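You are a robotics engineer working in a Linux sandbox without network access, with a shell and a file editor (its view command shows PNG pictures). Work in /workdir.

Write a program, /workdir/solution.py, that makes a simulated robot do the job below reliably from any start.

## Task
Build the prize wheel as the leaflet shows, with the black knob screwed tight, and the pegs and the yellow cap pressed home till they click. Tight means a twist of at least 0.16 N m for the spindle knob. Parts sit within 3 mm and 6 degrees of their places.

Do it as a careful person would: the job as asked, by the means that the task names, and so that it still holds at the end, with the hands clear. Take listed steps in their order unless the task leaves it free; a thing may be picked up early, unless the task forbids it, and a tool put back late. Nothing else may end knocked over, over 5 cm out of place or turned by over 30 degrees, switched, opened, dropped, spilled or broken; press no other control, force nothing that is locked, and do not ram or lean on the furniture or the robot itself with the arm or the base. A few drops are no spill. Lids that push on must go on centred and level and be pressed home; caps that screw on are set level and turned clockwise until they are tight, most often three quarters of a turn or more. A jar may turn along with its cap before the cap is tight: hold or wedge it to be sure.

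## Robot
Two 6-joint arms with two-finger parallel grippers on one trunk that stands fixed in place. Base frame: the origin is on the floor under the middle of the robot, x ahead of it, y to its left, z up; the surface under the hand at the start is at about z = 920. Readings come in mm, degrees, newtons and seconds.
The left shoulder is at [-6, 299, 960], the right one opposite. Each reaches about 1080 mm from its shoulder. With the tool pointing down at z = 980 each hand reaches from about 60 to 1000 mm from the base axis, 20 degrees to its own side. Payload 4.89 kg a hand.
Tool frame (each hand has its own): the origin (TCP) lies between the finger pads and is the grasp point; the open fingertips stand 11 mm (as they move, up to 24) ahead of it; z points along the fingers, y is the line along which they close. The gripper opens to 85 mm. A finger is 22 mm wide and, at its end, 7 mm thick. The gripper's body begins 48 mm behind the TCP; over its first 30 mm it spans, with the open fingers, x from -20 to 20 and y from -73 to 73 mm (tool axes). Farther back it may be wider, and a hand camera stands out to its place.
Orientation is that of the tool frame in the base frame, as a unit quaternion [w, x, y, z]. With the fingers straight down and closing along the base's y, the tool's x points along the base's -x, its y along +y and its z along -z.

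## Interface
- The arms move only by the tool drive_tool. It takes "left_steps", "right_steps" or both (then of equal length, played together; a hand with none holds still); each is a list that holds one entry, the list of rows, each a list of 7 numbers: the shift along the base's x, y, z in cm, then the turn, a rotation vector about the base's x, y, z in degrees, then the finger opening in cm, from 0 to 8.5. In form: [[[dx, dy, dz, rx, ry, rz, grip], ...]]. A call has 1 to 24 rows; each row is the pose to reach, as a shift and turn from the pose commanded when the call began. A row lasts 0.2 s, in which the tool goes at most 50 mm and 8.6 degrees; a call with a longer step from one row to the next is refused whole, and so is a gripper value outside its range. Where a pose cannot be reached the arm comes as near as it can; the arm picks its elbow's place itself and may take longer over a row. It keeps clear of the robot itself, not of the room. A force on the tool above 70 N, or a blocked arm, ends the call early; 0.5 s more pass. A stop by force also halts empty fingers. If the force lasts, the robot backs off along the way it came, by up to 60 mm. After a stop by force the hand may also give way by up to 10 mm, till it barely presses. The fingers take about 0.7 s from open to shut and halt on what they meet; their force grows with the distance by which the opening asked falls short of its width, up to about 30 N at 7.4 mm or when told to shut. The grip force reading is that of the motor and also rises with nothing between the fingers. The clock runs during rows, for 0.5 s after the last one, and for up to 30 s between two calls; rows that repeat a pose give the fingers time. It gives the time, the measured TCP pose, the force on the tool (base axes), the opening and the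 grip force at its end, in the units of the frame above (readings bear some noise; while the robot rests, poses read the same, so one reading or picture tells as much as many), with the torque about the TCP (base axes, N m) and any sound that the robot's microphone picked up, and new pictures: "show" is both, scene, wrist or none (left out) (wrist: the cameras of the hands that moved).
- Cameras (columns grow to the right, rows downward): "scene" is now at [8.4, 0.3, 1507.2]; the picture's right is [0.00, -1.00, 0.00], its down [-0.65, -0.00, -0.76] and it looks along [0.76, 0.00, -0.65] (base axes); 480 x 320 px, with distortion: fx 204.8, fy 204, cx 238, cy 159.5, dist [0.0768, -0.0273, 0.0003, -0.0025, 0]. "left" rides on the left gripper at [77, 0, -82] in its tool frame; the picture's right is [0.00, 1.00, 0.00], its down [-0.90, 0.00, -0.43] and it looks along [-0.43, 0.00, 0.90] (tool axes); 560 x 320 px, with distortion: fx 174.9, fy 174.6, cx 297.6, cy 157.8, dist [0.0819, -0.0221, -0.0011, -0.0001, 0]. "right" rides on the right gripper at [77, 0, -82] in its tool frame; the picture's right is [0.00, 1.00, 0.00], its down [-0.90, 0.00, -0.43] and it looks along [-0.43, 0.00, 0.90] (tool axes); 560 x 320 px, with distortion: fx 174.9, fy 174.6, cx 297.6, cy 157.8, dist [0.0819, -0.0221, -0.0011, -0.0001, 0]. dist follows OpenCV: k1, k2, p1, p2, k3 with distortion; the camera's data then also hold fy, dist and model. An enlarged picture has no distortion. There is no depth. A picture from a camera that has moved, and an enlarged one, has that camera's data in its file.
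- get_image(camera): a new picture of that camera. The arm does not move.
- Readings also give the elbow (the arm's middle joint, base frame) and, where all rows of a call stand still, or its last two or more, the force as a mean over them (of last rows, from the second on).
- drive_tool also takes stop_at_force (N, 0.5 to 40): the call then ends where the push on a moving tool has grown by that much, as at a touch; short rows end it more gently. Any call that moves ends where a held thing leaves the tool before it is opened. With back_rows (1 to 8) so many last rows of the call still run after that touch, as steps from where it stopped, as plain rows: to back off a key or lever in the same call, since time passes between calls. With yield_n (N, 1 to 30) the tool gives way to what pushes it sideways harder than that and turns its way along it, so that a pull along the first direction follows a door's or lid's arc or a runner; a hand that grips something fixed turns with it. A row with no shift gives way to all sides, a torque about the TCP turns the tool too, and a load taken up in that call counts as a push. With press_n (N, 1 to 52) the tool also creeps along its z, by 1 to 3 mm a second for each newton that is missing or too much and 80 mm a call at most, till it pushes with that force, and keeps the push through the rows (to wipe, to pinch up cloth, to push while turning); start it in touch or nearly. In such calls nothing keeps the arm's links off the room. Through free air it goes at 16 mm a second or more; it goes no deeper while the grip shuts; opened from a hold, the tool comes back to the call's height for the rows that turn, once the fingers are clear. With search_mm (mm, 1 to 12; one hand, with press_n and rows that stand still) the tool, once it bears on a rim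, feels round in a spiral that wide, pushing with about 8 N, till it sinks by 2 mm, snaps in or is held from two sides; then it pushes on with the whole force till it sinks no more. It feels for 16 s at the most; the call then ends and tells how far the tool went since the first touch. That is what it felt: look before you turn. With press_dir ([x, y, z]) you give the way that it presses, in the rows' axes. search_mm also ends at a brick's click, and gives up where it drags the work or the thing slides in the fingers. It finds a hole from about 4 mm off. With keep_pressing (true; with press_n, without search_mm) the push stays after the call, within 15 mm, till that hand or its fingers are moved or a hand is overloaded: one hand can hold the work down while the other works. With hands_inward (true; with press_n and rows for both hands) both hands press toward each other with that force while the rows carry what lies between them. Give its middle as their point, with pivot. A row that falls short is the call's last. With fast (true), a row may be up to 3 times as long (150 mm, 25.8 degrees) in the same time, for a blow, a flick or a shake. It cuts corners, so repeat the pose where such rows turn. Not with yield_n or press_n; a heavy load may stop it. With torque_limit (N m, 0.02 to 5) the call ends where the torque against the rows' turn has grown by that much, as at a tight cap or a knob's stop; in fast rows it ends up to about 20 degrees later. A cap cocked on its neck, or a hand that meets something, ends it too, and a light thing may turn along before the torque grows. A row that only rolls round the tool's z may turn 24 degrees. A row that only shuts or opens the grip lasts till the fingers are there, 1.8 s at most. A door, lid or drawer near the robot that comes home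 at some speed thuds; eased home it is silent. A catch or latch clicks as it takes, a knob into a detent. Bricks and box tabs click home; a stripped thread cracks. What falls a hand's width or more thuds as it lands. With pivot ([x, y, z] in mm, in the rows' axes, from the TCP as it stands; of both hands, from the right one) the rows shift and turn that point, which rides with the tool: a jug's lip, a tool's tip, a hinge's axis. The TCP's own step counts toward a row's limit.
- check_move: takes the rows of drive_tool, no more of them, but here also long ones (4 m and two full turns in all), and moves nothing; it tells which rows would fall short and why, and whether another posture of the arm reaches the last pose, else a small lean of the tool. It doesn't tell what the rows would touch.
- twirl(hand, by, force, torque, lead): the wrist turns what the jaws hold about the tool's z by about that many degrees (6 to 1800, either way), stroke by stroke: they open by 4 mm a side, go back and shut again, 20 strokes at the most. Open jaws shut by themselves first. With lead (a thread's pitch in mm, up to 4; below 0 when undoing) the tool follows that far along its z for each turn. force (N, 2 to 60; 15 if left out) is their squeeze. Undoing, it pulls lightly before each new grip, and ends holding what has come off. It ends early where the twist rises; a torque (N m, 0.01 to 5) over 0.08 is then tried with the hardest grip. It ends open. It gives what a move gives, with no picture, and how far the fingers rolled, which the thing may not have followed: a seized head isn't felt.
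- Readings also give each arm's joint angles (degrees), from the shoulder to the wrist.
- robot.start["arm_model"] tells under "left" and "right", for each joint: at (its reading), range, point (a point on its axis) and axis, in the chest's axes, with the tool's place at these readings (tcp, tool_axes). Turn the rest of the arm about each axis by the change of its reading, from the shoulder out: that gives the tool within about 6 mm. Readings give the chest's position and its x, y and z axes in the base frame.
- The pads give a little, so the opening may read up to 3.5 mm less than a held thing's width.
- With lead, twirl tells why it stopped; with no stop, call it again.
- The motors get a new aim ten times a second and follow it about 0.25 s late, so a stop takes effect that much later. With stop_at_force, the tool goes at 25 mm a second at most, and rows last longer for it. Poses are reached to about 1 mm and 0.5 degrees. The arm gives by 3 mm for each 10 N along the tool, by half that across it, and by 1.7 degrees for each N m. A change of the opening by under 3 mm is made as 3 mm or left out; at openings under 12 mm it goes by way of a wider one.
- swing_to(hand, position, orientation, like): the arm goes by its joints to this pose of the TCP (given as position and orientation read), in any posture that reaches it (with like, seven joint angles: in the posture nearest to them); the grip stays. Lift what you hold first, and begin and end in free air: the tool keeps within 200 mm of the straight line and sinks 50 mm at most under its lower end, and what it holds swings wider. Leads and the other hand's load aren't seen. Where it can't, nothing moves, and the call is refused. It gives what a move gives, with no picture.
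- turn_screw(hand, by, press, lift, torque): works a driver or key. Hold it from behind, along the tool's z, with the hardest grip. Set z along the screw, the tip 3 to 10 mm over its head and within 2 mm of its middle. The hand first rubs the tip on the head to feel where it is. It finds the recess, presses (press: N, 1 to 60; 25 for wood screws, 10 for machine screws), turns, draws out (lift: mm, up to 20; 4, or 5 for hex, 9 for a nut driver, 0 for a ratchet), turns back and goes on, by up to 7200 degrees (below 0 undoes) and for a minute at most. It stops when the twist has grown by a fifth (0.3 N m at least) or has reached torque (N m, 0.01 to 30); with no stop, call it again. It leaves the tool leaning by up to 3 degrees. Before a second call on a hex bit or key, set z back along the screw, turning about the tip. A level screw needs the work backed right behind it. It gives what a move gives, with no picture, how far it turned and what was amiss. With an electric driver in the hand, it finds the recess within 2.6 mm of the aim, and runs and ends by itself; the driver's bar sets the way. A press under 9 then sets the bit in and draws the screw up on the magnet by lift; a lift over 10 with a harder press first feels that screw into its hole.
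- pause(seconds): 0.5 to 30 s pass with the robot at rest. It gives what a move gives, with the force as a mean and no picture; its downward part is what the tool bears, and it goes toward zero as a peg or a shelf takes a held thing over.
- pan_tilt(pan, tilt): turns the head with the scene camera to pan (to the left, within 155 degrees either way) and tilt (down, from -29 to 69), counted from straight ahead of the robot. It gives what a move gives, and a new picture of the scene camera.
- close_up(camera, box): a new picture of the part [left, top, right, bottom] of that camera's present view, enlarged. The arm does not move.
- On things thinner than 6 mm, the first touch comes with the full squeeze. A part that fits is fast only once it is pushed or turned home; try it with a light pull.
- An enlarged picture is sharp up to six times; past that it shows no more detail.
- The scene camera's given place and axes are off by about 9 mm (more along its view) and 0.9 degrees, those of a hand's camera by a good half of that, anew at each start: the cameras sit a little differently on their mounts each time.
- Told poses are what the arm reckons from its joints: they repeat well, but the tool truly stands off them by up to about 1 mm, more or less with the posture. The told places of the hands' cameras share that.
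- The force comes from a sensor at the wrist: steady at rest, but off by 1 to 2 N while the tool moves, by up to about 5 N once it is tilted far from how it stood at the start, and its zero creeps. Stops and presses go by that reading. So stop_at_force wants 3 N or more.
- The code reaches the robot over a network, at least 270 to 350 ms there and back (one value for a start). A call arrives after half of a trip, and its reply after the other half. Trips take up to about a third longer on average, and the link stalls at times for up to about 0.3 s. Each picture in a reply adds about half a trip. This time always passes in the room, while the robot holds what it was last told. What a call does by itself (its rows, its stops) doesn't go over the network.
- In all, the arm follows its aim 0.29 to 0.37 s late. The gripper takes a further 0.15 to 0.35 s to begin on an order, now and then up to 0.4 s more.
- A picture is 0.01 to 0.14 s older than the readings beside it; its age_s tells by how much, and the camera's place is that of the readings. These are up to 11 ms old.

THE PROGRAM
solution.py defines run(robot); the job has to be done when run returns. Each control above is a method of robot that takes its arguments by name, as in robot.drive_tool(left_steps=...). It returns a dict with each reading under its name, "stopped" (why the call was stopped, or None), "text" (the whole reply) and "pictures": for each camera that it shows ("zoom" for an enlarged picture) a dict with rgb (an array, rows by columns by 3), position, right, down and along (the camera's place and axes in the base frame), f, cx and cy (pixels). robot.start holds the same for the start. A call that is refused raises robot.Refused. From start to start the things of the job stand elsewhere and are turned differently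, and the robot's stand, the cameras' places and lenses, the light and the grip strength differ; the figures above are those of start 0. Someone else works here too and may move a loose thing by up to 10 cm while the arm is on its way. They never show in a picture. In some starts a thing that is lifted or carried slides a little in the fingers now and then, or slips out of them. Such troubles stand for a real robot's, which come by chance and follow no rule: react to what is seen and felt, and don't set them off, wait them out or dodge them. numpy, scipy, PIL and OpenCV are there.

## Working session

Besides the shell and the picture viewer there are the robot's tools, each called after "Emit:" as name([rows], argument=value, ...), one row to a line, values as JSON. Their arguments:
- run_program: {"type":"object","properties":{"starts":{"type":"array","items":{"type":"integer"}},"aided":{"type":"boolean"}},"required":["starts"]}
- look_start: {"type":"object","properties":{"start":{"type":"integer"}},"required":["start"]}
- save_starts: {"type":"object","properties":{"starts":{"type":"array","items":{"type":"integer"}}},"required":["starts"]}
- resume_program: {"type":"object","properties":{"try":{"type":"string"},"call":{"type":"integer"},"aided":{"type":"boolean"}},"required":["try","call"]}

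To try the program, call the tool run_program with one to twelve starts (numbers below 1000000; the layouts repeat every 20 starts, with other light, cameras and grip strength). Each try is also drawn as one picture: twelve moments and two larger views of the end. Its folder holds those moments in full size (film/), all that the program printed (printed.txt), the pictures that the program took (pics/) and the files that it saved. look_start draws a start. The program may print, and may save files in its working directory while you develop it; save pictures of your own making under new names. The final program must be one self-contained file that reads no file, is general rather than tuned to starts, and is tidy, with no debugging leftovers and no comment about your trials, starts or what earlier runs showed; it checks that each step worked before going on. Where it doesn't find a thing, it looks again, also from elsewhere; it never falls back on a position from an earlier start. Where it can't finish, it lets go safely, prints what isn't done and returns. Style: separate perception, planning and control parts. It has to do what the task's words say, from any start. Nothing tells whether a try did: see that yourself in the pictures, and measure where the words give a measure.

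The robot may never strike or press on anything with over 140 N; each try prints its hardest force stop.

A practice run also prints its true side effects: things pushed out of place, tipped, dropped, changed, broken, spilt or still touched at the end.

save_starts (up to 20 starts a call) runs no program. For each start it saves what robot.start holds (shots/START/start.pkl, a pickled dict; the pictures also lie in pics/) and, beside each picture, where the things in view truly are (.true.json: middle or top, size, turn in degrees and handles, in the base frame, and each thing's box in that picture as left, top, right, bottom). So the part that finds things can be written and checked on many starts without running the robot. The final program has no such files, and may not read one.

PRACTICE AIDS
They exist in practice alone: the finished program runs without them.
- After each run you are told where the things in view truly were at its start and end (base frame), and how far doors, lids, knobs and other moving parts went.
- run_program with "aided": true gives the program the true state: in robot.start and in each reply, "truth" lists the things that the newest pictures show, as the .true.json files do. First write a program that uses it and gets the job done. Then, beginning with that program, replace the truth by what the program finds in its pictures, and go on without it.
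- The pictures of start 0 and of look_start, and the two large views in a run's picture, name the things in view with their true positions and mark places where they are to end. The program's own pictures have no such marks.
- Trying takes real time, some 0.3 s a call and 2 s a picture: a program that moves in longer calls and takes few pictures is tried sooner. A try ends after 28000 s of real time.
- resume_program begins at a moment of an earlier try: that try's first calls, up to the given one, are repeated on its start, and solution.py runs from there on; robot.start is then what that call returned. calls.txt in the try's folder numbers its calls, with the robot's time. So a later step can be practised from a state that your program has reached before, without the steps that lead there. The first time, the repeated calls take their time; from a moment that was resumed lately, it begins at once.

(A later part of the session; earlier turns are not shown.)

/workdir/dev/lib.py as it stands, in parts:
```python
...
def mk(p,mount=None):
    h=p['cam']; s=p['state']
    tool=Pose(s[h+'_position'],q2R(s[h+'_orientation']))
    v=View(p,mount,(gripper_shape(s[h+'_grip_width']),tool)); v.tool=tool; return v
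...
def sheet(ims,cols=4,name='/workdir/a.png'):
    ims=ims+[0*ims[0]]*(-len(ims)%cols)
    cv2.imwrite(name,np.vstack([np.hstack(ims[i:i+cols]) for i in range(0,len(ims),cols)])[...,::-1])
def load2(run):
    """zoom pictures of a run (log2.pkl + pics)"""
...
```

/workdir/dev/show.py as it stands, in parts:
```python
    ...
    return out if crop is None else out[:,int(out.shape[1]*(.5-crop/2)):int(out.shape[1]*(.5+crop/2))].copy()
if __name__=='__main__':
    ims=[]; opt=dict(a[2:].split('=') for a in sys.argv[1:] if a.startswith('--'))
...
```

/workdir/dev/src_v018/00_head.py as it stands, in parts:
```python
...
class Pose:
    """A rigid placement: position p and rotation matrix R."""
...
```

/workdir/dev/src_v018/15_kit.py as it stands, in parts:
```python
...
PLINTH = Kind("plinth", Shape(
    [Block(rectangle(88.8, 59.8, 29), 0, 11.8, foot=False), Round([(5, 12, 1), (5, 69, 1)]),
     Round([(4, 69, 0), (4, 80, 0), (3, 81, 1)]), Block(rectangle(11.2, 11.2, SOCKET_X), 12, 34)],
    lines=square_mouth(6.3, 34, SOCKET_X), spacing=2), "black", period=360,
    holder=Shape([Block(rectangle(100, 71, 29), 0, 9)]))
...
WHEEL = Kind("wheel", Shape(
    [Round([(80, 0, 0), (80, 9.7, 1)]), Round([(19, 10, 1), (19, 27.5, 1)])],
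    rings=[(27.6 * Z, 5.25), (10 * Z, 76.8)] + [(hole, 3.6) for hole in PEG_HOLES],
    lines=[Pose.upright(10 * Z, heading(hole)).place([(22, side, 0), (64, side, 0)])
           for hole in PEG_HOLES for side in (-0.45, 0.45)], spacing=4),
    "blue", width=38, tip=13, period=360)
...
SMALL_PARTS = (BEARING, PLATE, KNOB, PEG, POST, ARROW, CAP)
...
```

Emit:
run_program(starts=[0,1,2,3,4,5,6,7,8,9], aided=true)

```text
start 0: the program ran to its end; ended at 357 s after 171 calls; force stops 0; side effects: none; picture: runs/021_start0/film.png
truly, at the start (base frame, mm): brass bearing middle [828.0, 122.0, 950.0], turned -90.0 degrees; painted wheel middle [658.0, 157.0, 954.0], turned -90.0 degrees; hub plate middle [828.0, 202.0, 952.0], turned -90.0 degrees; pointer post middle [808.0, -208.0, 980.0], turned -90.0 degrees; pointer arrow middle [804.0, -288.0, 953.0], turned -90.0 degrees; wheel peg middle [593.0, -208.0, 956.0], turned -90.0 degrees; wheel peg middle [593.0, -258.0, 956.0], turned -90.0 degrees; wheel peg middle [593.0, -308.0, 956.0], turned -90.0 degrees; wheel peg middle [648.0, -208.0, 956.0], turned -90.0 degrees; wheel peg middle [648.0, -258.0, 956.0], turned -90.0 degrees; wheel peg middle [648.0, -308.0, 956.0], turned -90.0 degrees; spindle knob middle [723.0, -213.0, 951.0], turned -90.0 degrees; pointer cap middle [723.0, -293.0, 948.0], turned -90.0 degrees
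truly, at the end (base frame, mm): brass bearing middle [643.0, -48.0, 962.0], turned -96.0 degrees; painted wheel middle [643.0, -48.0, 986.0], turned -82.0 degrees; hub plate middle [797.0, 160.0, 944.0], turned -95.0 degrees; pointer post middle [780.0, -234.0, 946.0], turned -11.0 degrees; pointer arrow middle [768.0, -113.0, 951.0], turned -26.0 degrees; wheel peg middle [395.0, 2.0, 927.0], turned -101.0 degrees; wheel peg middle [593.0, -258.0, 956.0], turned -90.0 degrees; wheel peg middle [593.0, -308.0, 956.0], turned -90.0 degrees; wheel peg middle [753.0, 8.0, 958.0], turned 71.0 degrees; wheel peg middle [672.0, -113.0, 988.0], turned -82.0 degrees; wheel peg middle [648.0, -308.0, 956.0], turned -90.0 degrees; spindle knob middle [723.0, -212.0, 951.0], turned -90.0 degrees; pointer cap middle [723.0, -292.0, 948.0], turned -90.0 degrees; dinner bun middle [840.0, -445.0, 942.0]; baking sheet middle [900.0, -490.0, 930.0], turned 180.0 degrees; prize wheel board middle [718.0, -48.0, 939.0], turned -90.0 degrees
drop hub plate row 3 of 14 thud
    hub plate [155. 207.   5.] tilt 0
drop knob row 3 of 12 thud
    spindle knob [  81. -166.   11.] tilt 0
drop peg row 10 of 12 None
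    wheel peg [111.  54.  18.] tilt 91
drop peg row 9 of 12 None
    wheel peg [-247.   48.  -13.] tilt 90
    wheel peg [111.  54.  18.] tilt 91
drop peg row 7 of 10 None
    wheel peg [-247.   48.  -13.] tilt 90
    wheel peg [111.  54.  18.] tilt 91
    wheel peg [ 31. -67.  48.] tilt 90
drop post row 2 of 11 None
    pointer post [ 154. -196.   23.] tilt 93
drop arrow row 9 of 13 thud
    pointer arrow [126. -67.  11.] tilt 39
drop cap row 0 of 13 None
    pointer cap [  81. -246.    8.] tilt 0
t 356.6

start 1: the program ran to its end; ended at 115 s after 56 calls; force stops 0; side effects: none; picture: runs/021_start1/film.png
truly, at the start (base frame, mm): brass bearing middle [778.0, 172.0, 950.0], turned -90.0 degrees; painted wheel middle [608.0, 207.0, 954.0], turned -90.0 degrees; hub plate middle [778.0, 252.0, 952.0], turned -90.0 degrees; pointer post middle [758.0, -158.0, 980.0], turned -90.0 degrees; pointer arrow middle [754.0, -238.0, 953.0], turned -90.0 degrees; wheel peg middle [543.0, -158.0, 956.0], turned -90.0 degrees; wheel peg middle [543.0, -208.0, 956.0], turned -90.0 degrees; wheel peg middle [543.0, -258.0, 956.0], turned -90.0 degrees; wheel peg middle [598.0, -158.0, 956.0], turned -90.0 degrees; wheel peg middle [598.0, -208.0, 956.0], turned -90.0 degrees; wheel peg middle [598.0, -258.0, 956.0], turned -90.0 degrees; spindle knob middle [673.0, -163.0, 951.0], turned -90.0 degrees; pointer cap middle [673.0, -243.0, 948.0], turned -90.0 degrees; wheel plinth middle [622.0, 2.0, 980.0], turned -90.0 degrees
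truly, at the end (base frame, mm): brass bearing middle [744.0, 139.0, 950.0], turned -71.0 degrees; painted wheel middle [604.0, 140.0, 960.0], turned -86.0 degrees; hub plate middle [669.0, 109.0, 962.0], turned -108.0 degrees; pointer post middle [758.0, -158.0, 980.0], turned -90.0 degrees; pointer arrow middle [754.0, -238.0, 953.0], turned -90.0 degrees; wheel peg middle [543.0, -158.0, 956.0], turned -90.0 degrees; wheel peg middle [543.0, -208.0, 956.0], turned -90.0 degrees; wheel peg middle [543.0, -258.0, 956.0], turned -90.0 degrees; wheel peg middle [598.0, -158.0, 956.0], turned -90.0 degrees; wheel peg middle [598.0, -208.0, 956.0], turned -90.0 degrees; wheel peg middle [598.0, -258.0, 956.0], turned -90.0 degrees; spindle knob middle [673.0, -163.0, 951.0], turned -90.0 degrees; pointer cap middle [673.0, -243.0, 948.0], turned -90.0 degrees; wooden spoon middle [555.0, 643.0, 926.0], turned 86.0 degrees; pie plate middle [660.0, 670.0, 932.0], turned 90.0 degrees; measuring cup middle [639.0, 430.0, 950.0], turned 110.0 degrees
drop bearing row 5 of 14 None
    brass bearing [151. 137.  11.] tilt 0
drop wheel row 5 of 12 thud
    painted wheel [ 11. 138.  21.] tilt 4
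drop hub plate row 7 of 14 thud
    hub plate [ 76. 107.  23.] tilt 4
Traceback (most recent call last):
  File "solution.py", line 1684, in run
    try: _run(LOG)
         ~~~~^^^^^
  File "solution.py", line 1706, in _exp
    b.pick(step,[])
    ~~~~~~^^^^^^^^^
  File "solution.py", line 1422, in pick
    thing, grip = self.approach(step, failed)
                  ~~~~~~~~~~~~~^^^^^^^^^^^^^^
  File "solution.py", line 1402, in approach
    self.use(grip.side)
    ~~~~~~~~^^^^^^^^^^^
  File "solution.py", line 1263, in use
    self.calibrate()
    ~~~~~~~~~~~~~~^^
  File "solution.py", line 1318, in calibrate
    wheel = next(thing for thing in world.built + world.loose if thing.kind is WHEEL)
StopIteration

t 114.9

start 2: the program ran to its end; ended at 338 s after 169 calls; force stops 0; side effects: none; picture: runs/021_start2/film.png
truly, at the start (base frame, mm): brass bearing middle [828.0, 272.0, 950.0], turned -90.0 degrees; painted wheel middle [658.0, 307.0, 954.0], turned -90.0 degrees; hub plate middle [828.0, 352.0, 952.0], turned -90.0 degrees; pointer post middle [808.0, -58.0, 980.0], turned -90.0 degrees; pointer arrow middle [804.0, -138.0, 953.0], turned -90.0 degrees; wheel peg middle [593.0, -58.0, 956.0], turned -90.0 degrees; wheel peg middle [593.0, -108.0, 956.0], turned -90.0 degrees; wheel peg middle [593.0, -158.0, 956.0], turned -90.0 degrees; wheel peg middle [648.0, -58.0, 956.0], turned -90.0 degrees; wheel peg middle [648.0, -108.0, 956.0], turned -90.0 degrees; wheel peg middle [648.0, -158.0, 956.0], turned -90.0 degrees; spindle knob middle [723.0, -63.0, 951.0], turned -90.0 degrees; pointer cap middle [723.0, -143.0, 948.0], turned -90.0 degrees; wheel plinth middle [672.0, 102.0, 980.0], turned -90.0 degrees;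 prize wheel board middle [718.0, 102.0, 939.0], turned -90.0 degrees; dinner bun middle [840.0, -295.0, 942.0]
truly, at the end (base frame, mm): brass bearing middle [643.0, 102.0, 962.0], turned -105.0 degrees; painted wheel middle [643.0, 102.0, 986.0], turned -90.0 degrees; hub plate middle [671.0, 140.0, 986.0], turned -103.0 degrees; pointer post middle [825.0, 60.0, 946.0], turned -178.0 degrees; pointer arrow middle [769.0, -30.0, 945.0], turned -90.0 degrees; wheel peg middle [586.0, 14.0, 947.0], turned 9.0 degrees; wheel peg middle [593.0, -108.0, 956.0], turned -90.0 degrees; wheel peg middle [593.0, -158.0, 956.0], turned -90.0 degrees; wheel peg middle [648.0, -58.0, 956.0], turned -74.0 degrees; wheel peg middle [648.0, -108.0, 956.0], turned -80.0 degrees; wheel peg middle [648.0, -158.0, 956.0], turned -90.0 degrees; spindle knob middle [723.0, -62.0, 951.0], turned -87.0 degrees; pointer cap middle [723.0, -143.0, 948.0], turned -85.0 degrees; dinner bun middle [840.0, -295.0, 942.0]; prize wheel board middle [718.0, 102.0, 939.0], turned -90.0 degrees; wheel plinth middle [672.0, 102.0, 980.0], turned -90.0 degrees
drop hub plate row 9 of 14 None
    hub plate [30. 37. 47.] tilt 0
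drop knob row 3 of 12 thud
    spindle knob [  81. -165.   11.] tilt 0
drop peg row 3 of 12 thud
drop peg row 4 of 12 thud
    wheel peg [-55. -88.   8.] tilt 90
drop peg row 2 of 10 None
    wheel peg [-55. -88.   8.] tilt 90
drop post row 6 of 11 None
    pointer post [184. -42.   7.] tilt 90
drop arrow row 6 of 13 thud
    pointer arrow [ 127. -133.    5.] tilt 0
drop cap row 3 of 13 thud
    pointer cap [  81. -246.    8.] tilt 0
t 337.2

start 3: the program ran to its end; ended at 340 s after 173 calls; force stops 0; side effects: none; picture: runs/021_start3/film.png
truly, at the start (base frame, mm): brass bearing middle [778.0, 272.0, 950.0], turned -90.0 degrees; painted wheel middle [608.0, 307.0, 954.0], turned -90.0 degrees; hub plate middle [778.0, 352.0, 952.0], turned -90.0 degrees; pointer post middle [758.0, -58.0, 980.0], turned -90.0 degrees; pointer arrow middle [754.0, -138.0, 953.0], turned -90.0 degrees; wheel peg middle [543.0, -58.0, 956.0], turned -90.0 degrees; wheel peg middle [543.0, -108.0, 956.0], turned -90.0 degrees; wheel peg middle [543.0, -158.0, 956.0], turned -90.0 degrees; wheel peg middle [598.0, -58.0, 956.0], turned -90.0 degrees; wheel peg middle [598.0, -108.0, 956.0], turned -90.0 degrees; wheel peg middle [598.0, -158.0, 956.0], turned -90.0 degrees; spindle knob middle [673.0, -63.0, 951.0], turned -90.0 degrees; pointer cap middle [673.0, -143.0, 948.0], turned -90.0 degrees; wheel plinth middle [622.0, 102.0, 980.0], turned -90.0 degrees; prize wheel board middle [668.0, 102.0, 939.0], turned -90.0 degrees; measuring cup middle [639.0, 530.0, 950.0], turned 110.0 degrees
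truly, at the end (base frame, mm): brass bearing middle [593.0, 102.0, 962.0], turned -105.0 degrees; painted wheel middle [593.0, 102.0, 986.0], turned -90.0 degrees; hub plate middle [677.0, 217.0, 944.0], turned -98.0 degrees; pointer post middle [722.0, 34.0, 980.0], turned -88.0 degrees; pointer arrow middle [731.0, -45.0, 945.0], turned -29.0 degrees; wheel peg middle [539.0, 28.0, 951.0], turned -111.0 degrees; wheel peg middle [543.0, -108.0, 956.0], turned -90.0 degrees; wheel peg middle [543.0, -158.0, 956.0], turned -90.0 degrees; wheel peg middle [782.0, 432.0, 936.0], turned -30.0 degrees; wheel peg middle [598.0, -108.0, 956.0], turned -80.0 degrees; wheel peg middle [598.0, -158.0, 956.0], turned -90.0 degrees; spindle knob middle [608.0, 71.0, 993.0], turned -77.0 degrees; pointer cap middle [658.0, -55.0, 948.0], turned -80.0 degrees; prize wheel board middle [668.0, 102.0, 939.0], turned -90.0 degrees; wheel plinth middle [622.0, 102.0, 980.0], turned -90.0 degrees; measuring cup middle [639.0, 530.0, 950.0], turned 110.0 degrees
drop hub plate row 7 of 14 thud
    hub plate [ 84. 115.   5.] tilt 0
drop knob row 8 of 12 None
    spindle knob [ 15. -31.  53.] tilt 0
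drop peg row 9 of 12 None
    wheel peg [189. 330.  -4.] tilt 180
drop peg row 5 of 12 thud
    wheel peg [-54. -74.  11.] tilt 58
    wheel peg [189. 330.  -4.] tilt 180
drop peg row 0 of 10 None
    wheel peg [-54. -74.  11.] tilt 58
    wheel peg [189. 330.  -4.] tilt 180
drop post row 6 of 11 thud
    pointer post [129. -68.  40.] tilt 0
drop arrow row 5 of 13 thud
    pointer arrow [ 138. -147.    5.] tilt 0
drop cap row 1 of 11 None
    pointer cap [  65. -157.    8.] tilt 0
t 339.2

start 4: the program ran to its end; ended at 118 s after 56 calls; force stops 0; side effects: none; picture: runs/021_start4/film.png
truly, at the start (base frame, mm): brass bearing middle [828.0, 122.0, 950.0], turned -90.0 degrees; painted wheel middle [658.0, 157.0, 954.0], turned -90.0 degrees; hub plate middle [828.0, 202.0, 952.0], turned -90.0 degrees; pointer post middle [808.0, -208.0, 980.0], turned -90.0 degrees; pointer arrow middle [804.0, -288.0, 953.0], turned -90.0 degrees; wheel peg middle [593.0, -208.0, 956.0], turned -90.0 degrees; wheel peg middle [593.0, -258.0, 956.0], turned -90.0 degrees; wheel peg middle [593.0, -308.0, 956.0], turned -90.0 degrees; wheel peg middle [648.0, -208.0, 956.0], turned -90.0 degrees; wheel peg middle [648.0, -258.0, 956.0], turned -90.0 degrees; wheel peg middle [648.0, -308.0, 956.0], turned -90.0 degrees; spindle knob middle [723.0, -213.0, 951.0], turned -90.0 degrees; pointer cap middle [723.0, -293.0, 948.0], turned -90.0 degrees; wheel plinth middle [672.0, -48.0, 980.0], turned -90.0 degrees; prize wheel board middle [718.0, -48.0, 939.0], turned -90.0 degrees; measuring cup middle [689.0, 380.0, 950.0], turned 110.0 degrees
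truly, at the end (base frame, mm): brass bearing middle [695.0, -9.0, 962.0], turned -2.0 degrees; painted wheel middle [652.0, 76.0, 961.0], turned -86.0 degrees; hub plate middle [666.0, -4.0, 972.0], turned 31.0 degrees; pointer post middle [808.0, -208.0, 980.0], turned -90.0 degrees; pointer arrow middle [804.0, -288.0, 953.0], turned -90.0 degrees; wheel peg middle [593.0, -208.0, 956.0], turned -90.0 degrees; wheel peg middle [593.0, -258.0, 956.0], turned -90.0 degrees; wheel peg middle [593.0, -308.0, 956.0], turned -90.0 degrees; wheel peg middle [648.0, -208.0, 956.0], turned -90.0 degrees; wheel peg middle [648.0, -258.0, 956.0], turned -90.0 degrees; wheel peg middle [648.0, -308.0, 956.0], turned -90.0 degrees; spindle knob middle [723.0, -213.0, 951.0], turned -90.0 degrees; pointer cap middle [723.0, -293.0, 948.0], turned -90.0 degrees; wooden spoon middle [605.0, 593.0, 926.0], turned 86.0 degrees; pie plate middle [710.0, 620.0, 932.0], turned 90.0 degrees; measuring cup middle [689.0, 380.0, 950.0], turned 110.0 degrees
drop bearing row 10 of 13 None
    brass bearing [53. 39. 23.] tilt 180
drop wheel row 5 of 12 thud
    painted wheel [ 10. 124.  22.] tilt 5
drop hub plate row 11 of 14 None
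    hub plate [24. 44. 33.] tilt 166
Traceback (most recent call last):
  File "solution.py", line 1684, in run
    try: _run(LOG)
         ~~~~^^^^^
  File "solution.py", line 1706, in _exp
    b.pick(step,[])
    ~~~~~~^^^^^^^^^
  File "solution.py", line 1422, in pick
    thing, grip = self.approach(step, failed)
                  ~~~~~~~~~~~~~^^^^^^^^^^^^^^
  File "solution.py", line 1402, in approach
    self.use(grip.side)
    ~~~~~~~~^^^^^^^^^^^
  File "solution.py", line 1263, in use
    self.calibrate()
    ~~~~~~~~~~~~~~^^
  File "solution.py", line 1318, in calibrate
    wheel = next(thing for thing in world.built + world.loose if thing.kind is WHEEL)
StopIteration

t 118.0

start 5: the program ran to its end; ended at 226 s after 114 calls; force stops 0; side effects: none; picture: runs/021_start5/film.png
truly, at the start (base frame, mm): brass bearing middle [778.0, 222.0, 950.0], turned -90.0 degrees; painted wheel middle [608.0, 257.0, 954.0], turned -90.0 degrees; hub plate middle [778.0, 302.0, 952.0], turned -90.0 degrees; pointer post middle [758.0, -108.0, 980.0], turned -90.0 degrees; pointer arrow middle [754.0, -188.0, 953.0], turned -90.0 degrees; wheel peg middle [543.0, -108.0, 956.0], turned -90.0 degrees; wheel peg middle [543.0, -158.0, 956.0], turned -90.0 degrees; wheel peg middle [543.0, -208.0, 956.0], turned -90.0 degrees; wheel peg middle [598.0, -108.0, 956.0], turned -90.0 degrees; wheel peg middle [598.0, -158.0, 956.0], turned -90.0 degrees; wheel peg middle [598.0, -208.0, 956.0], turned -90.0 degrees; spindle knob middle [673.0, -113.0, 951.0], turned -90.0 degrees; pointer cap middle [673.0, -193.0, 948.0], turned -90.0 degrees; wheel plinth middle [622.0, 52.0, 980.0], turned -90.0 degrees; prize wheel board middle [668.0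, 52.0, 939.0], turned -90.0 degrees
truly, at the end (base frame, mm): brass bearing middle [779.0, 222.0, 950.0], turned -90.0 degrees; painted wheel middle [617.0, 121.0, 994.0], turned -107.0 degrees; hub plate middle [778.0, 302.0, 952.0], turned -88.0 degrees; pointer post middle [758.0, -108.0, 980.0], turned -90.0 degrees; pointer arrow middle [754.0, -188.0, 953.0], turned -90.0 degrees; wheel peg middle [530.0, -47.0, 947.0], turned -12.0 degrees; wheel peg middle [543.0, -158.0, 956.0], turned -90.0 degrees; wheel peg middle [543.0, -208.0, 956.0], turned -90.0 degrees; wheel peg middle [588.0, -39.0, 947.0], turned -163.0 degrees; wheel peg middle [598.0, -208.0, 956.0], turned -90.0 degrees; spindle knob middle [640.0, -45.0, 951.0], turned -89.0 degrees; pointer cap middle [673.0, -193.0, 948.0], turned -90.0 degrees; measuring cup middle [639.0, 480.0, 950.0], turned 110.0 degrees; wooden spoon middle [555.0, 693.0, 926.0], turned 86.0 degrees; pie plate middle [660.0, 720.0, 932.0], turned 90.0 degrees; soup bowl middle [795.0, 460.0, 947.0], turned 90.0 degrees
drop bearing row 3 of 13 thud
    brass bearing [187. 170.  11.] tilt 0
drop wheel row 9 of 12 None
    painted wheel [ 4. 45. 64.] tilt 41
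drop hub plate row 2 of 14 None
    hub plate [186. 250.  13.] tilt 0
drop knob row 6 of 12 thud
    spindle knob [ 48. -97.  12.] tilt 0
drop peg row 10 of 12 None
    wheel peg [ 91. 113.   8.] tilt 90
drop peg row 6 of 12 thud
    wheel peg [-62. -99.   8.] tilt 90
    wheel peg [106. 109.   8.] tilt 90
drop peg row 6 of 10 None
    wheel peg [-62. -99.   8.] tilt 90
    wheel peg [106. 109.   8.] tilt 90
    wheel peg [ -4. -91.   8.] tilt 90
Traceback (most recent call last):
  File "solution.py", line 1684, in run
    try: _run(LOG)
         ~~~~^^^^^
  File "solution.py", line 1706, in _exp
    b.pick(step,[])
    ~~~~~~^^^^^^^^^
  File "solution.py", line 1422, in pick
    thing, grip = self.approach(step, failed)
                  ~~~~~~~~~~~~~^^^^^^^^^^^^^^
  File "solution.py", line 1400, in approach
    thing, grip = self.choose(step, failed)
                  ~~~~~~~~~~~^^^^^^^^^^^^^^
  File "solution.py", line 1387, in choose
    self.search(step.kind)
    ~~~~~~~~~~~^^^^^^^^^^^
  File "solution.py", line 1355, in search
    self.use(self.nearest_side(halves[k]))
    ~~~~~~~~^^^^^^^^^^^^^^^^^^^^^^^^^^^^^^
  File "solution.py", line 1263, in use
    self.calibrate()
    ~~~~~~~~~~~~~~^^
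  File "solution.py", line 1318, in calibrate
    wheel = next(thing for thing in world.built + world.loose if thing.kind is WHEEL)
StopIteration

t 225.7

start 6: the program ran to its end; ended at 324 s after 167 calls; force stops 0; side effects: none; picture: runs/021_start6/film.png
truly, at the start (base frame, mm): brass bearing middle [878.0, 272.0, 950.0], turned -90.0 degrees; painted wheel middle [708.0, 307.0, 954.0], turned -90.0 degrees; hub plate middle [878.0, 352.0, 952.0], turned -90.0 degrees; pointer post middle [858.0, -58.0, 980.0], turned -90.0 degrees; pointer arrow middle [854.0, -138.0, 953.0], turned -90.0 degrees; wheel peg middle [643.0, -58.0, 956.0], turned -90.0 degrees; wheel peg middle [643.0, -108.0, 956.0], turned -90.0 degrees; wheel peg middle [643.0, -158.0, 956.0], turned -90.0 degrees; wheel peg middle [698.0, -58.0, 956.0], turned -90.0 degrees; wheel peg middle [698.0, -108.0, 956.0], turned -90.0 degrees; wheel peg middle [698.0, -158.0, 956.0], turned -90.0 degrees; spindle knob middle [773.0, -63.0, 951.0], turned -90.0 degrees; pointer cap middle [773.0, -143.0, 948.0], turned -90.0 degrees; wheel plinth middle [722.0, 102.0, 980.0], turned -90.0 degrees
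truly, at the end (base frame, mm): brass bearing middle [693.0, 102.0, 962.0], turned -105.0 degrees; painted wheel middle [693.0, 102.0, 986.0], turned -90.0 degrees; hub plate middle [713.0, 138.0, 986.0], turned -103.0 degrees; pointer post middle [888.0, -12.0, 946.0], turned -91.0 degrees; pointer arrow middle [805.0, 8.0, 945.0], turned -90.0 degrees; wheel peg middle [643.0, -58.0, 956.0], turned -79.0 degrees; wheel peg middle [643.0, -108.0, 956.0], turned -90.0 degrees; wheel peg middle [643.0, -158.0, 956.0], turned -90.0 degrees; wheel peg middle [695.0, 70.0, 988.0], turned 149.0 degrees; wheel peg middle [698.0, -158.0, 956.0], turned -90.0 degrees; spindle knob middle [773.0, -63.0, 951.0], turned -88.0 degrees; pointer cap middle [772.0, 209.0, 949.0], turned 18.0 degrees; wheel plinth middle [722.0, 102.0, 980.0], turned -90.0 degrees; prize wheel board middle [768.0, 102.0, 939.0], turned -90.0 degrees; prize wheel leaflet middle [1045.0, 102.0, 1053.0], turned -90.0 degrees; measuring cup middle [739.0, 530.0, 950.0], turned 110.0 degrees
drop hub plate row 10 of 14 None
    hub plate [20. 36. 46.] tilt 0
drop knob row 3 of 12 thud
    spindle knob [  80. -165.   11.] tilt 0
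drop peg row 0 of 12 None
drop peg row 0 of 12 None
drop peg row 7 of 10 None
    wheel peg [  2. -32.  48.] tilt 90
drop post row 4 of 11 None
    pointer post [ 195. -114.    6.] tilt 90
drop arrow row 7 of 13 thud
    pointer arrow [112. -94.   5.] tilt 0
drop cap row 11 of 13 thud
    pointer cap [ 79. 107.   9.] tilt 87
t 323.0

start 7: the program ran to its end; ended at 113 s after 56 calls; force stops 0; side effects: none; picture: runs/021_start7/film.png
truly, at the start (base frame, mm): brass bearing middle [828.0, 222.0, 950.0], turned -90.0 degrees; painted wheel middle [658.0, 257.0, 954.0], turned -90.0 degrees; hub plate middle [828.0, 302.0, 952.0], turned -90.0 degrees; pointer post middle [808.0, -108.0, 980.0], turned -90.0 degrees; pointer arrow middle [804.0, -188.0, 953.0], turned -90.0 degrees; wheel peg middle [593.0, -108.0, 956.0], turned -90.0 degrees; wheel peg middle [593.0, -158.0, 956.0], turned -90.0 degrees; wheel peg middle [593.0, -208.0, 956.0], turned -90.0 degrees; wheel peg middle [648.0, -108.0, 956.0], turned -90.0 degrees; wheel peg middle [648.0, -158.0, 956.0], turned -90.0 degrees; wheel peg middle [648.0, -208.0, 956.0], turned -90.0 degrees; spindle knob middle [723.0, -113.0, 951.0], turned -90.0 degrees; pointer cap middle [723.0, -193.0, 948.0], turned -90.0 degrees; wheel plinth middle [672.0, 52.0, 980.0], turned -90.0 degrees; prize wheel board middle [718.0, 52.0, 939.0], turned -90.0 degrees; dinner bun middle [840.0, -345.0, 942.0]
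truly, at the end (base frame, mm): brass bearing middle [683.0, 88.0, 962.0], turned -102.0 degrees; painted wheel middle [652.0, 181.0, 960.0], turned -86.0 degrees; hub plate middle [828.0, 302.0, 952.0], turned -90.0 degrees; pointer post middle [808.0, -108.0, 980.0], turned -90.0 degrees; pointer arrow middle [804.0, -188.0, 953.0], turned -90.0 degrees; wheel peg middle [593.0, -108.0, 956.0], turned -90.0 degrees; wheel peg middle [593.0, -158.0, 956.0], turned -90.0 degrees; wheel peg middle [593.0, -208.0, 956.0], turned -90.0 degrees; wheel peg middle [648.0, -108.0, 956.0], turned -90.0 degrees; wheel peg middle [648.0, -158.0, 956.0], turned -90.0 degrees; wheel peg middle [648.0, -208.0, 956.0], turned -90.0 degrees; spindle knob middle [723.0, -113.0, 951.0], turned -90.0 degrees; pointer cap middle [723.0, -193.0, 948.0], turned -90.0 degrees; wooden spoon middle [605.0, 693.0, 926.0], turned 86.0 degrees; measuring cup middle [689.0, 480.0, 950.0], turned 110.0 degrees; pie plate middle [710.0, 720.0, 932.0], turned 90.0 degrees
drop bearing row 8 of 13 thud
    brass bearing [40. 38. 23.] tilt 0
drop wheel row 5 of 12 None
    painted wheel [  9. 130.  21.] tilt 5
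drop hub plate row 1 of 14 None
    hub plate [185. 251.  13.] tilt 0
Traceback (most recent call last):
  File "solution.py", line 1684, in run
    try: _run(LOG)
         ~~~~^^^^^
  File "solution.py", line 1706, in _exp
    b.pick(step,[])
    ~~~~~~^^^^^^^^^
  File "solution.py", line 1422, in pick
    thing, grip = self.approach(step, failed)
                  ~~~~~~~~~~~~~^^^^^^^^^^^^^^
  File "solution.py", line 1402, in approach
    self.use(grip.side)
    ~~~~~~~~^^^^^^^^^^^
  File "solution.py", line 1263, in use
    self.calibrate()
    ~~~~~~~~~~~~~~^^
  File "solution.py", line 1318, in calibrate
    wheel = next(thing for thing in world.built + world.loose if thing.kind is WHEEL)
StopIteration

t 112.9

start 8: the program ran to its end; ended at 328 s after 168 calls; force stops 0; side effects: none; picture: runs/021_start8/film.png
truly, at the start (base frame, mm): brass bearing middle [778.0, 222.0, 950.0], turned -90.0 degrees; painted wheel middle [608.0, 257.0, 954.0], turned -90.0 degrees; hub plate middle [778.0, 302.0, 952.0], turned -90.0 degrees; pointer post middle [758.0, -108.0, 980.0], turned -90.0 degrees; pointer arrow middle [754.0, -188.0, 953.0], turned -90.0 degrees; wheel peg middle [543.0, -108.0, 956.0], turned -90.0 degrees; wheel peg middle [543.0, -158.0, 956.0], turned -90.0 degrees; wheel peg middle [543.0, -208.0, 956.0], turned -90.0 degrees; wheel peg middle [598.0, -108.0, 956.0], turned -90.0 degrees; wheel peg middle [598.0, -158.0, 956.0], turned -90.0 degrees; wheel peg middle [598.0, -208.0, 956.0], turned -90.0 degrees; spindle knob middle [673.0, -113.0, 951.0], turned -90.0 degrees; pointer cap middle [673.0, -193.0, 948.0], turned -90.0 degrees; wheel plinth middle [622.0, 52.0, 980.0], turned -90.0 degrees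; prize wheel board middle [668.0, 52.0, 939.0], turned -90.0 degrees; measuring cup middle [639.0, 480.0, 950.0], turned 110.0 degrees
truly, at the end (base frame, mm): brass bearing middle [593.0, 52.0, 962.0], turned -120.0 degrees; painted wheel middle [593.0, 52.0, 986.0], turned -82.0 degrees; hub plate middle [718.0, 223.0, 944.0], turned -100.0 degrees; pointer post middle [726.0, -15.0, 946.0], turned -28.0 degrees; pointer arrow middle [700.0, 23.0, 957.0], turned -108.0 degrees; wheel peg middle [543.0, -108.0, 956.0], turned -77.0 degrees; wheel peg middle [543.0, -158.0, 956.0], turned -90.0 degrees; wheel peg middle [543.0, -208.0, 956.0], turned -90.0 degrees; wheel peg middle [845.0, 157.0, 927.0], turned 0.0 degrees; wheel peg middle [616.0, -52.0, 947.0], turned -174.0 degrees; wheel peg middle [598.0, -208.0, 956.0], turned -90.0 degrees; spindle knob middle [673.0, -113.0, 951.0], turned -94.0 degrees; pointer cap middle [666.0, -188.0, 948.0], turned 47.0 degrees; dinner bun middle [790.0, -345.0, 942.0]; prize wheel board middle [668.0, 52.0, 939.0], turned -90.0 degrees; wheel plinth middle [622.0, 52.0, 980.0], turned -90.0 degrees
drop hub plate row 4 of 14 thud
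    hub plate [124. 171.   5.] tilt 0
drop knob row 3 of 12 thud
    spindle knob [  79. -165.   12.] tilt 0
drop peg row 9 of 12 None
    wheel peg [250. 105. -10.] tilt 89
drop peg row 2 of 12 None
    wheel peg [251. 105. -12.] tilt 90
drop peg row 7 of 10 None
    wheel peg [251. 105. -12.] tilt 90
    wheel peg [  22. -104.    8.] tilt 90
drop post row 7 of 11 None
    pointer post [133. -67.   5.] tilt 90
drop arrow row 9 of 13 thud
    pointer arrow [107. -29.  16.] tilt 0
drop cap row 4 of 13 thud
    pointer cap [  73. -240.    7.] tilt 180
t 327.4

start 9: the program ran to its end; ended at 341 s after 165 calls; force stops 0; side effects: none; picture: runs/021_start9/film.png
truly, at the start (base frame, mm): brass bearing middle [828.0, 172.0, 950.0], turned -90.0 degrees; painted wheel middle [658.0, 207.0, 954.0], turned -90.0 degrees; hub plate middle [828.0, 252.0, 952.0], turned -90.0 degrees; pointer post middle [808.0, -158.0, 980.0], turned -90.0 degrees; pointer arrow middle [804.0, -238.0, 953.0], turned -90.0 degrees; wheel peg middle [593.0, -158.0, 956.0], turned -90.0 degrees; wheel peg middle [593.0, -208.0, 956.0], turned -90.0 degrees; wheel peg middle [593.0, -258.0, 956.0], turned -90.0 degrees; wheel peg middle [648.0, -158.0, 956.0], turned -90.0 degrees; wheel peg middle [648.0, -208.0, 956.0], turned -90.0 degrees; wheel peg middle [648.0, -258.0, 956.0], turned -90.0 degrees; spindle knob middle [723.0, -163.0, 951.0], turned -90.0 degrees; pointer cap middle [723.0, -243.0, 948.0], turned -90.0 degrees; wheel plinth middle [672.0, 2.0, 980.0], turned -90.0 degrees; prize wheel board middle [718.0, 2.0, 939.0], turned -90.0 degrees
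truly, at the end (base frame, mm): brass bearing middle [643.0, 2.0, 962.0], turned -96.0 degrees; painted wheel middle [643.0, 2.0, 986.0], turned -82.0 degrees; hub plate middle [745.0, 139.0, 944.0], turned -104.0 degrees; pointer post middle [801.0, 13.0, 946.0], turned -1.0 degrees; pointer arrow middle [772.0, -257.0, 949.0], turned 54.0 degrees; wheel peg middle [408.0, 94.0, 927.0], turned -110.0 degrees; wheel peg middle [593.0, -208.0, 956.0], turned -90.0 degrees; wheel peg middle [593.0, -258.0, 956.0], turned -90.0 degrees; wheel peg middle [632.0, -113.0, 947.0], turned -64.0 degrees; wheel peg middle [648.0, -208.0, 956.0], turned -90.0 degrees; wheel peg middle [648.0, -258.0, 956.0], turned -90.0 degrees; spindle knob middle [710.0, -146.0, 951.0], turned -78.0 degrees; pointer cap middle [742.0, -101.0, 949.0], turned -11.0 degrees; prize wheel board middle [718.0, 2.0, 939.0], turned -90.0 degrees; wheel plinth middle [672.0, 2.0, 980.0], turned -90.0 degrees; prize wheel leaflet middle [995.0, 2.0, 1053.0], turned -90.0 degrees
drop hub plate row 6 of 14 thud
    hub plate [103. 137.   5.] tilt 0
drop knob row 4 of 12 thud
    spindle knob [  68. -148.   11.] tilt 0
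drop peg row 2 of 12 None
drop peg row 9 of 12 None
    wheel peg [-234.   92.  -13.] tilt 90
drop peg row 5 of 9 thud
    wheel peg [-234.   92.  -13.] tilt 90
    wheel peg [ -10. -115.    7.] tilt 90
drop post row 7 of 11 None
    pointer post [159.  11.   6.] tilt 90
drop arrow row 4 of 13 None
    pointer arrow [ 130. -259.    9.] tilt 160
drop cap row 8 of 13 thud
    pointer cap [ 100. -103.    9.] tilt 87
t 340.1
```

```bash
cd /workdir/dev && cat > fallen.py <<'E'
from lib import *
K={k.name:k for k in (PLINTH,WHEEL)+SMALL_PARTS}
def cases(runs):
    for run in runs:
        st,P,log,notes=load2(run)
        for n in notes:
            if n['by']=='dropped':
                p=P[n['pic']]; v=mk(p); v.camera=Pose(*n['camera'])
                yield run,n,v,p['truth']
RUNS=['021_start%d'%i for i in range(10)]
if __name__=='__main__':
    ims=[]
    for run,n,v,truth in cases(RUNS):
        if n['name'] in sys.argv[1].split(','):
            im=cv2.resize(v.rgb,(336,192),interpolation=cv2.INTER_AREA); cv2.putText(im,'%s %d'%(run[9:],n['pic']),(3,14),0,.5,(255,0,255),1); ims.append(im)
    ims=ims[int(sys.argv[2]):][:25]; sheet(ims,5); print(len(ims))
E
python fallen.py peg 0
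```

```text
25
```

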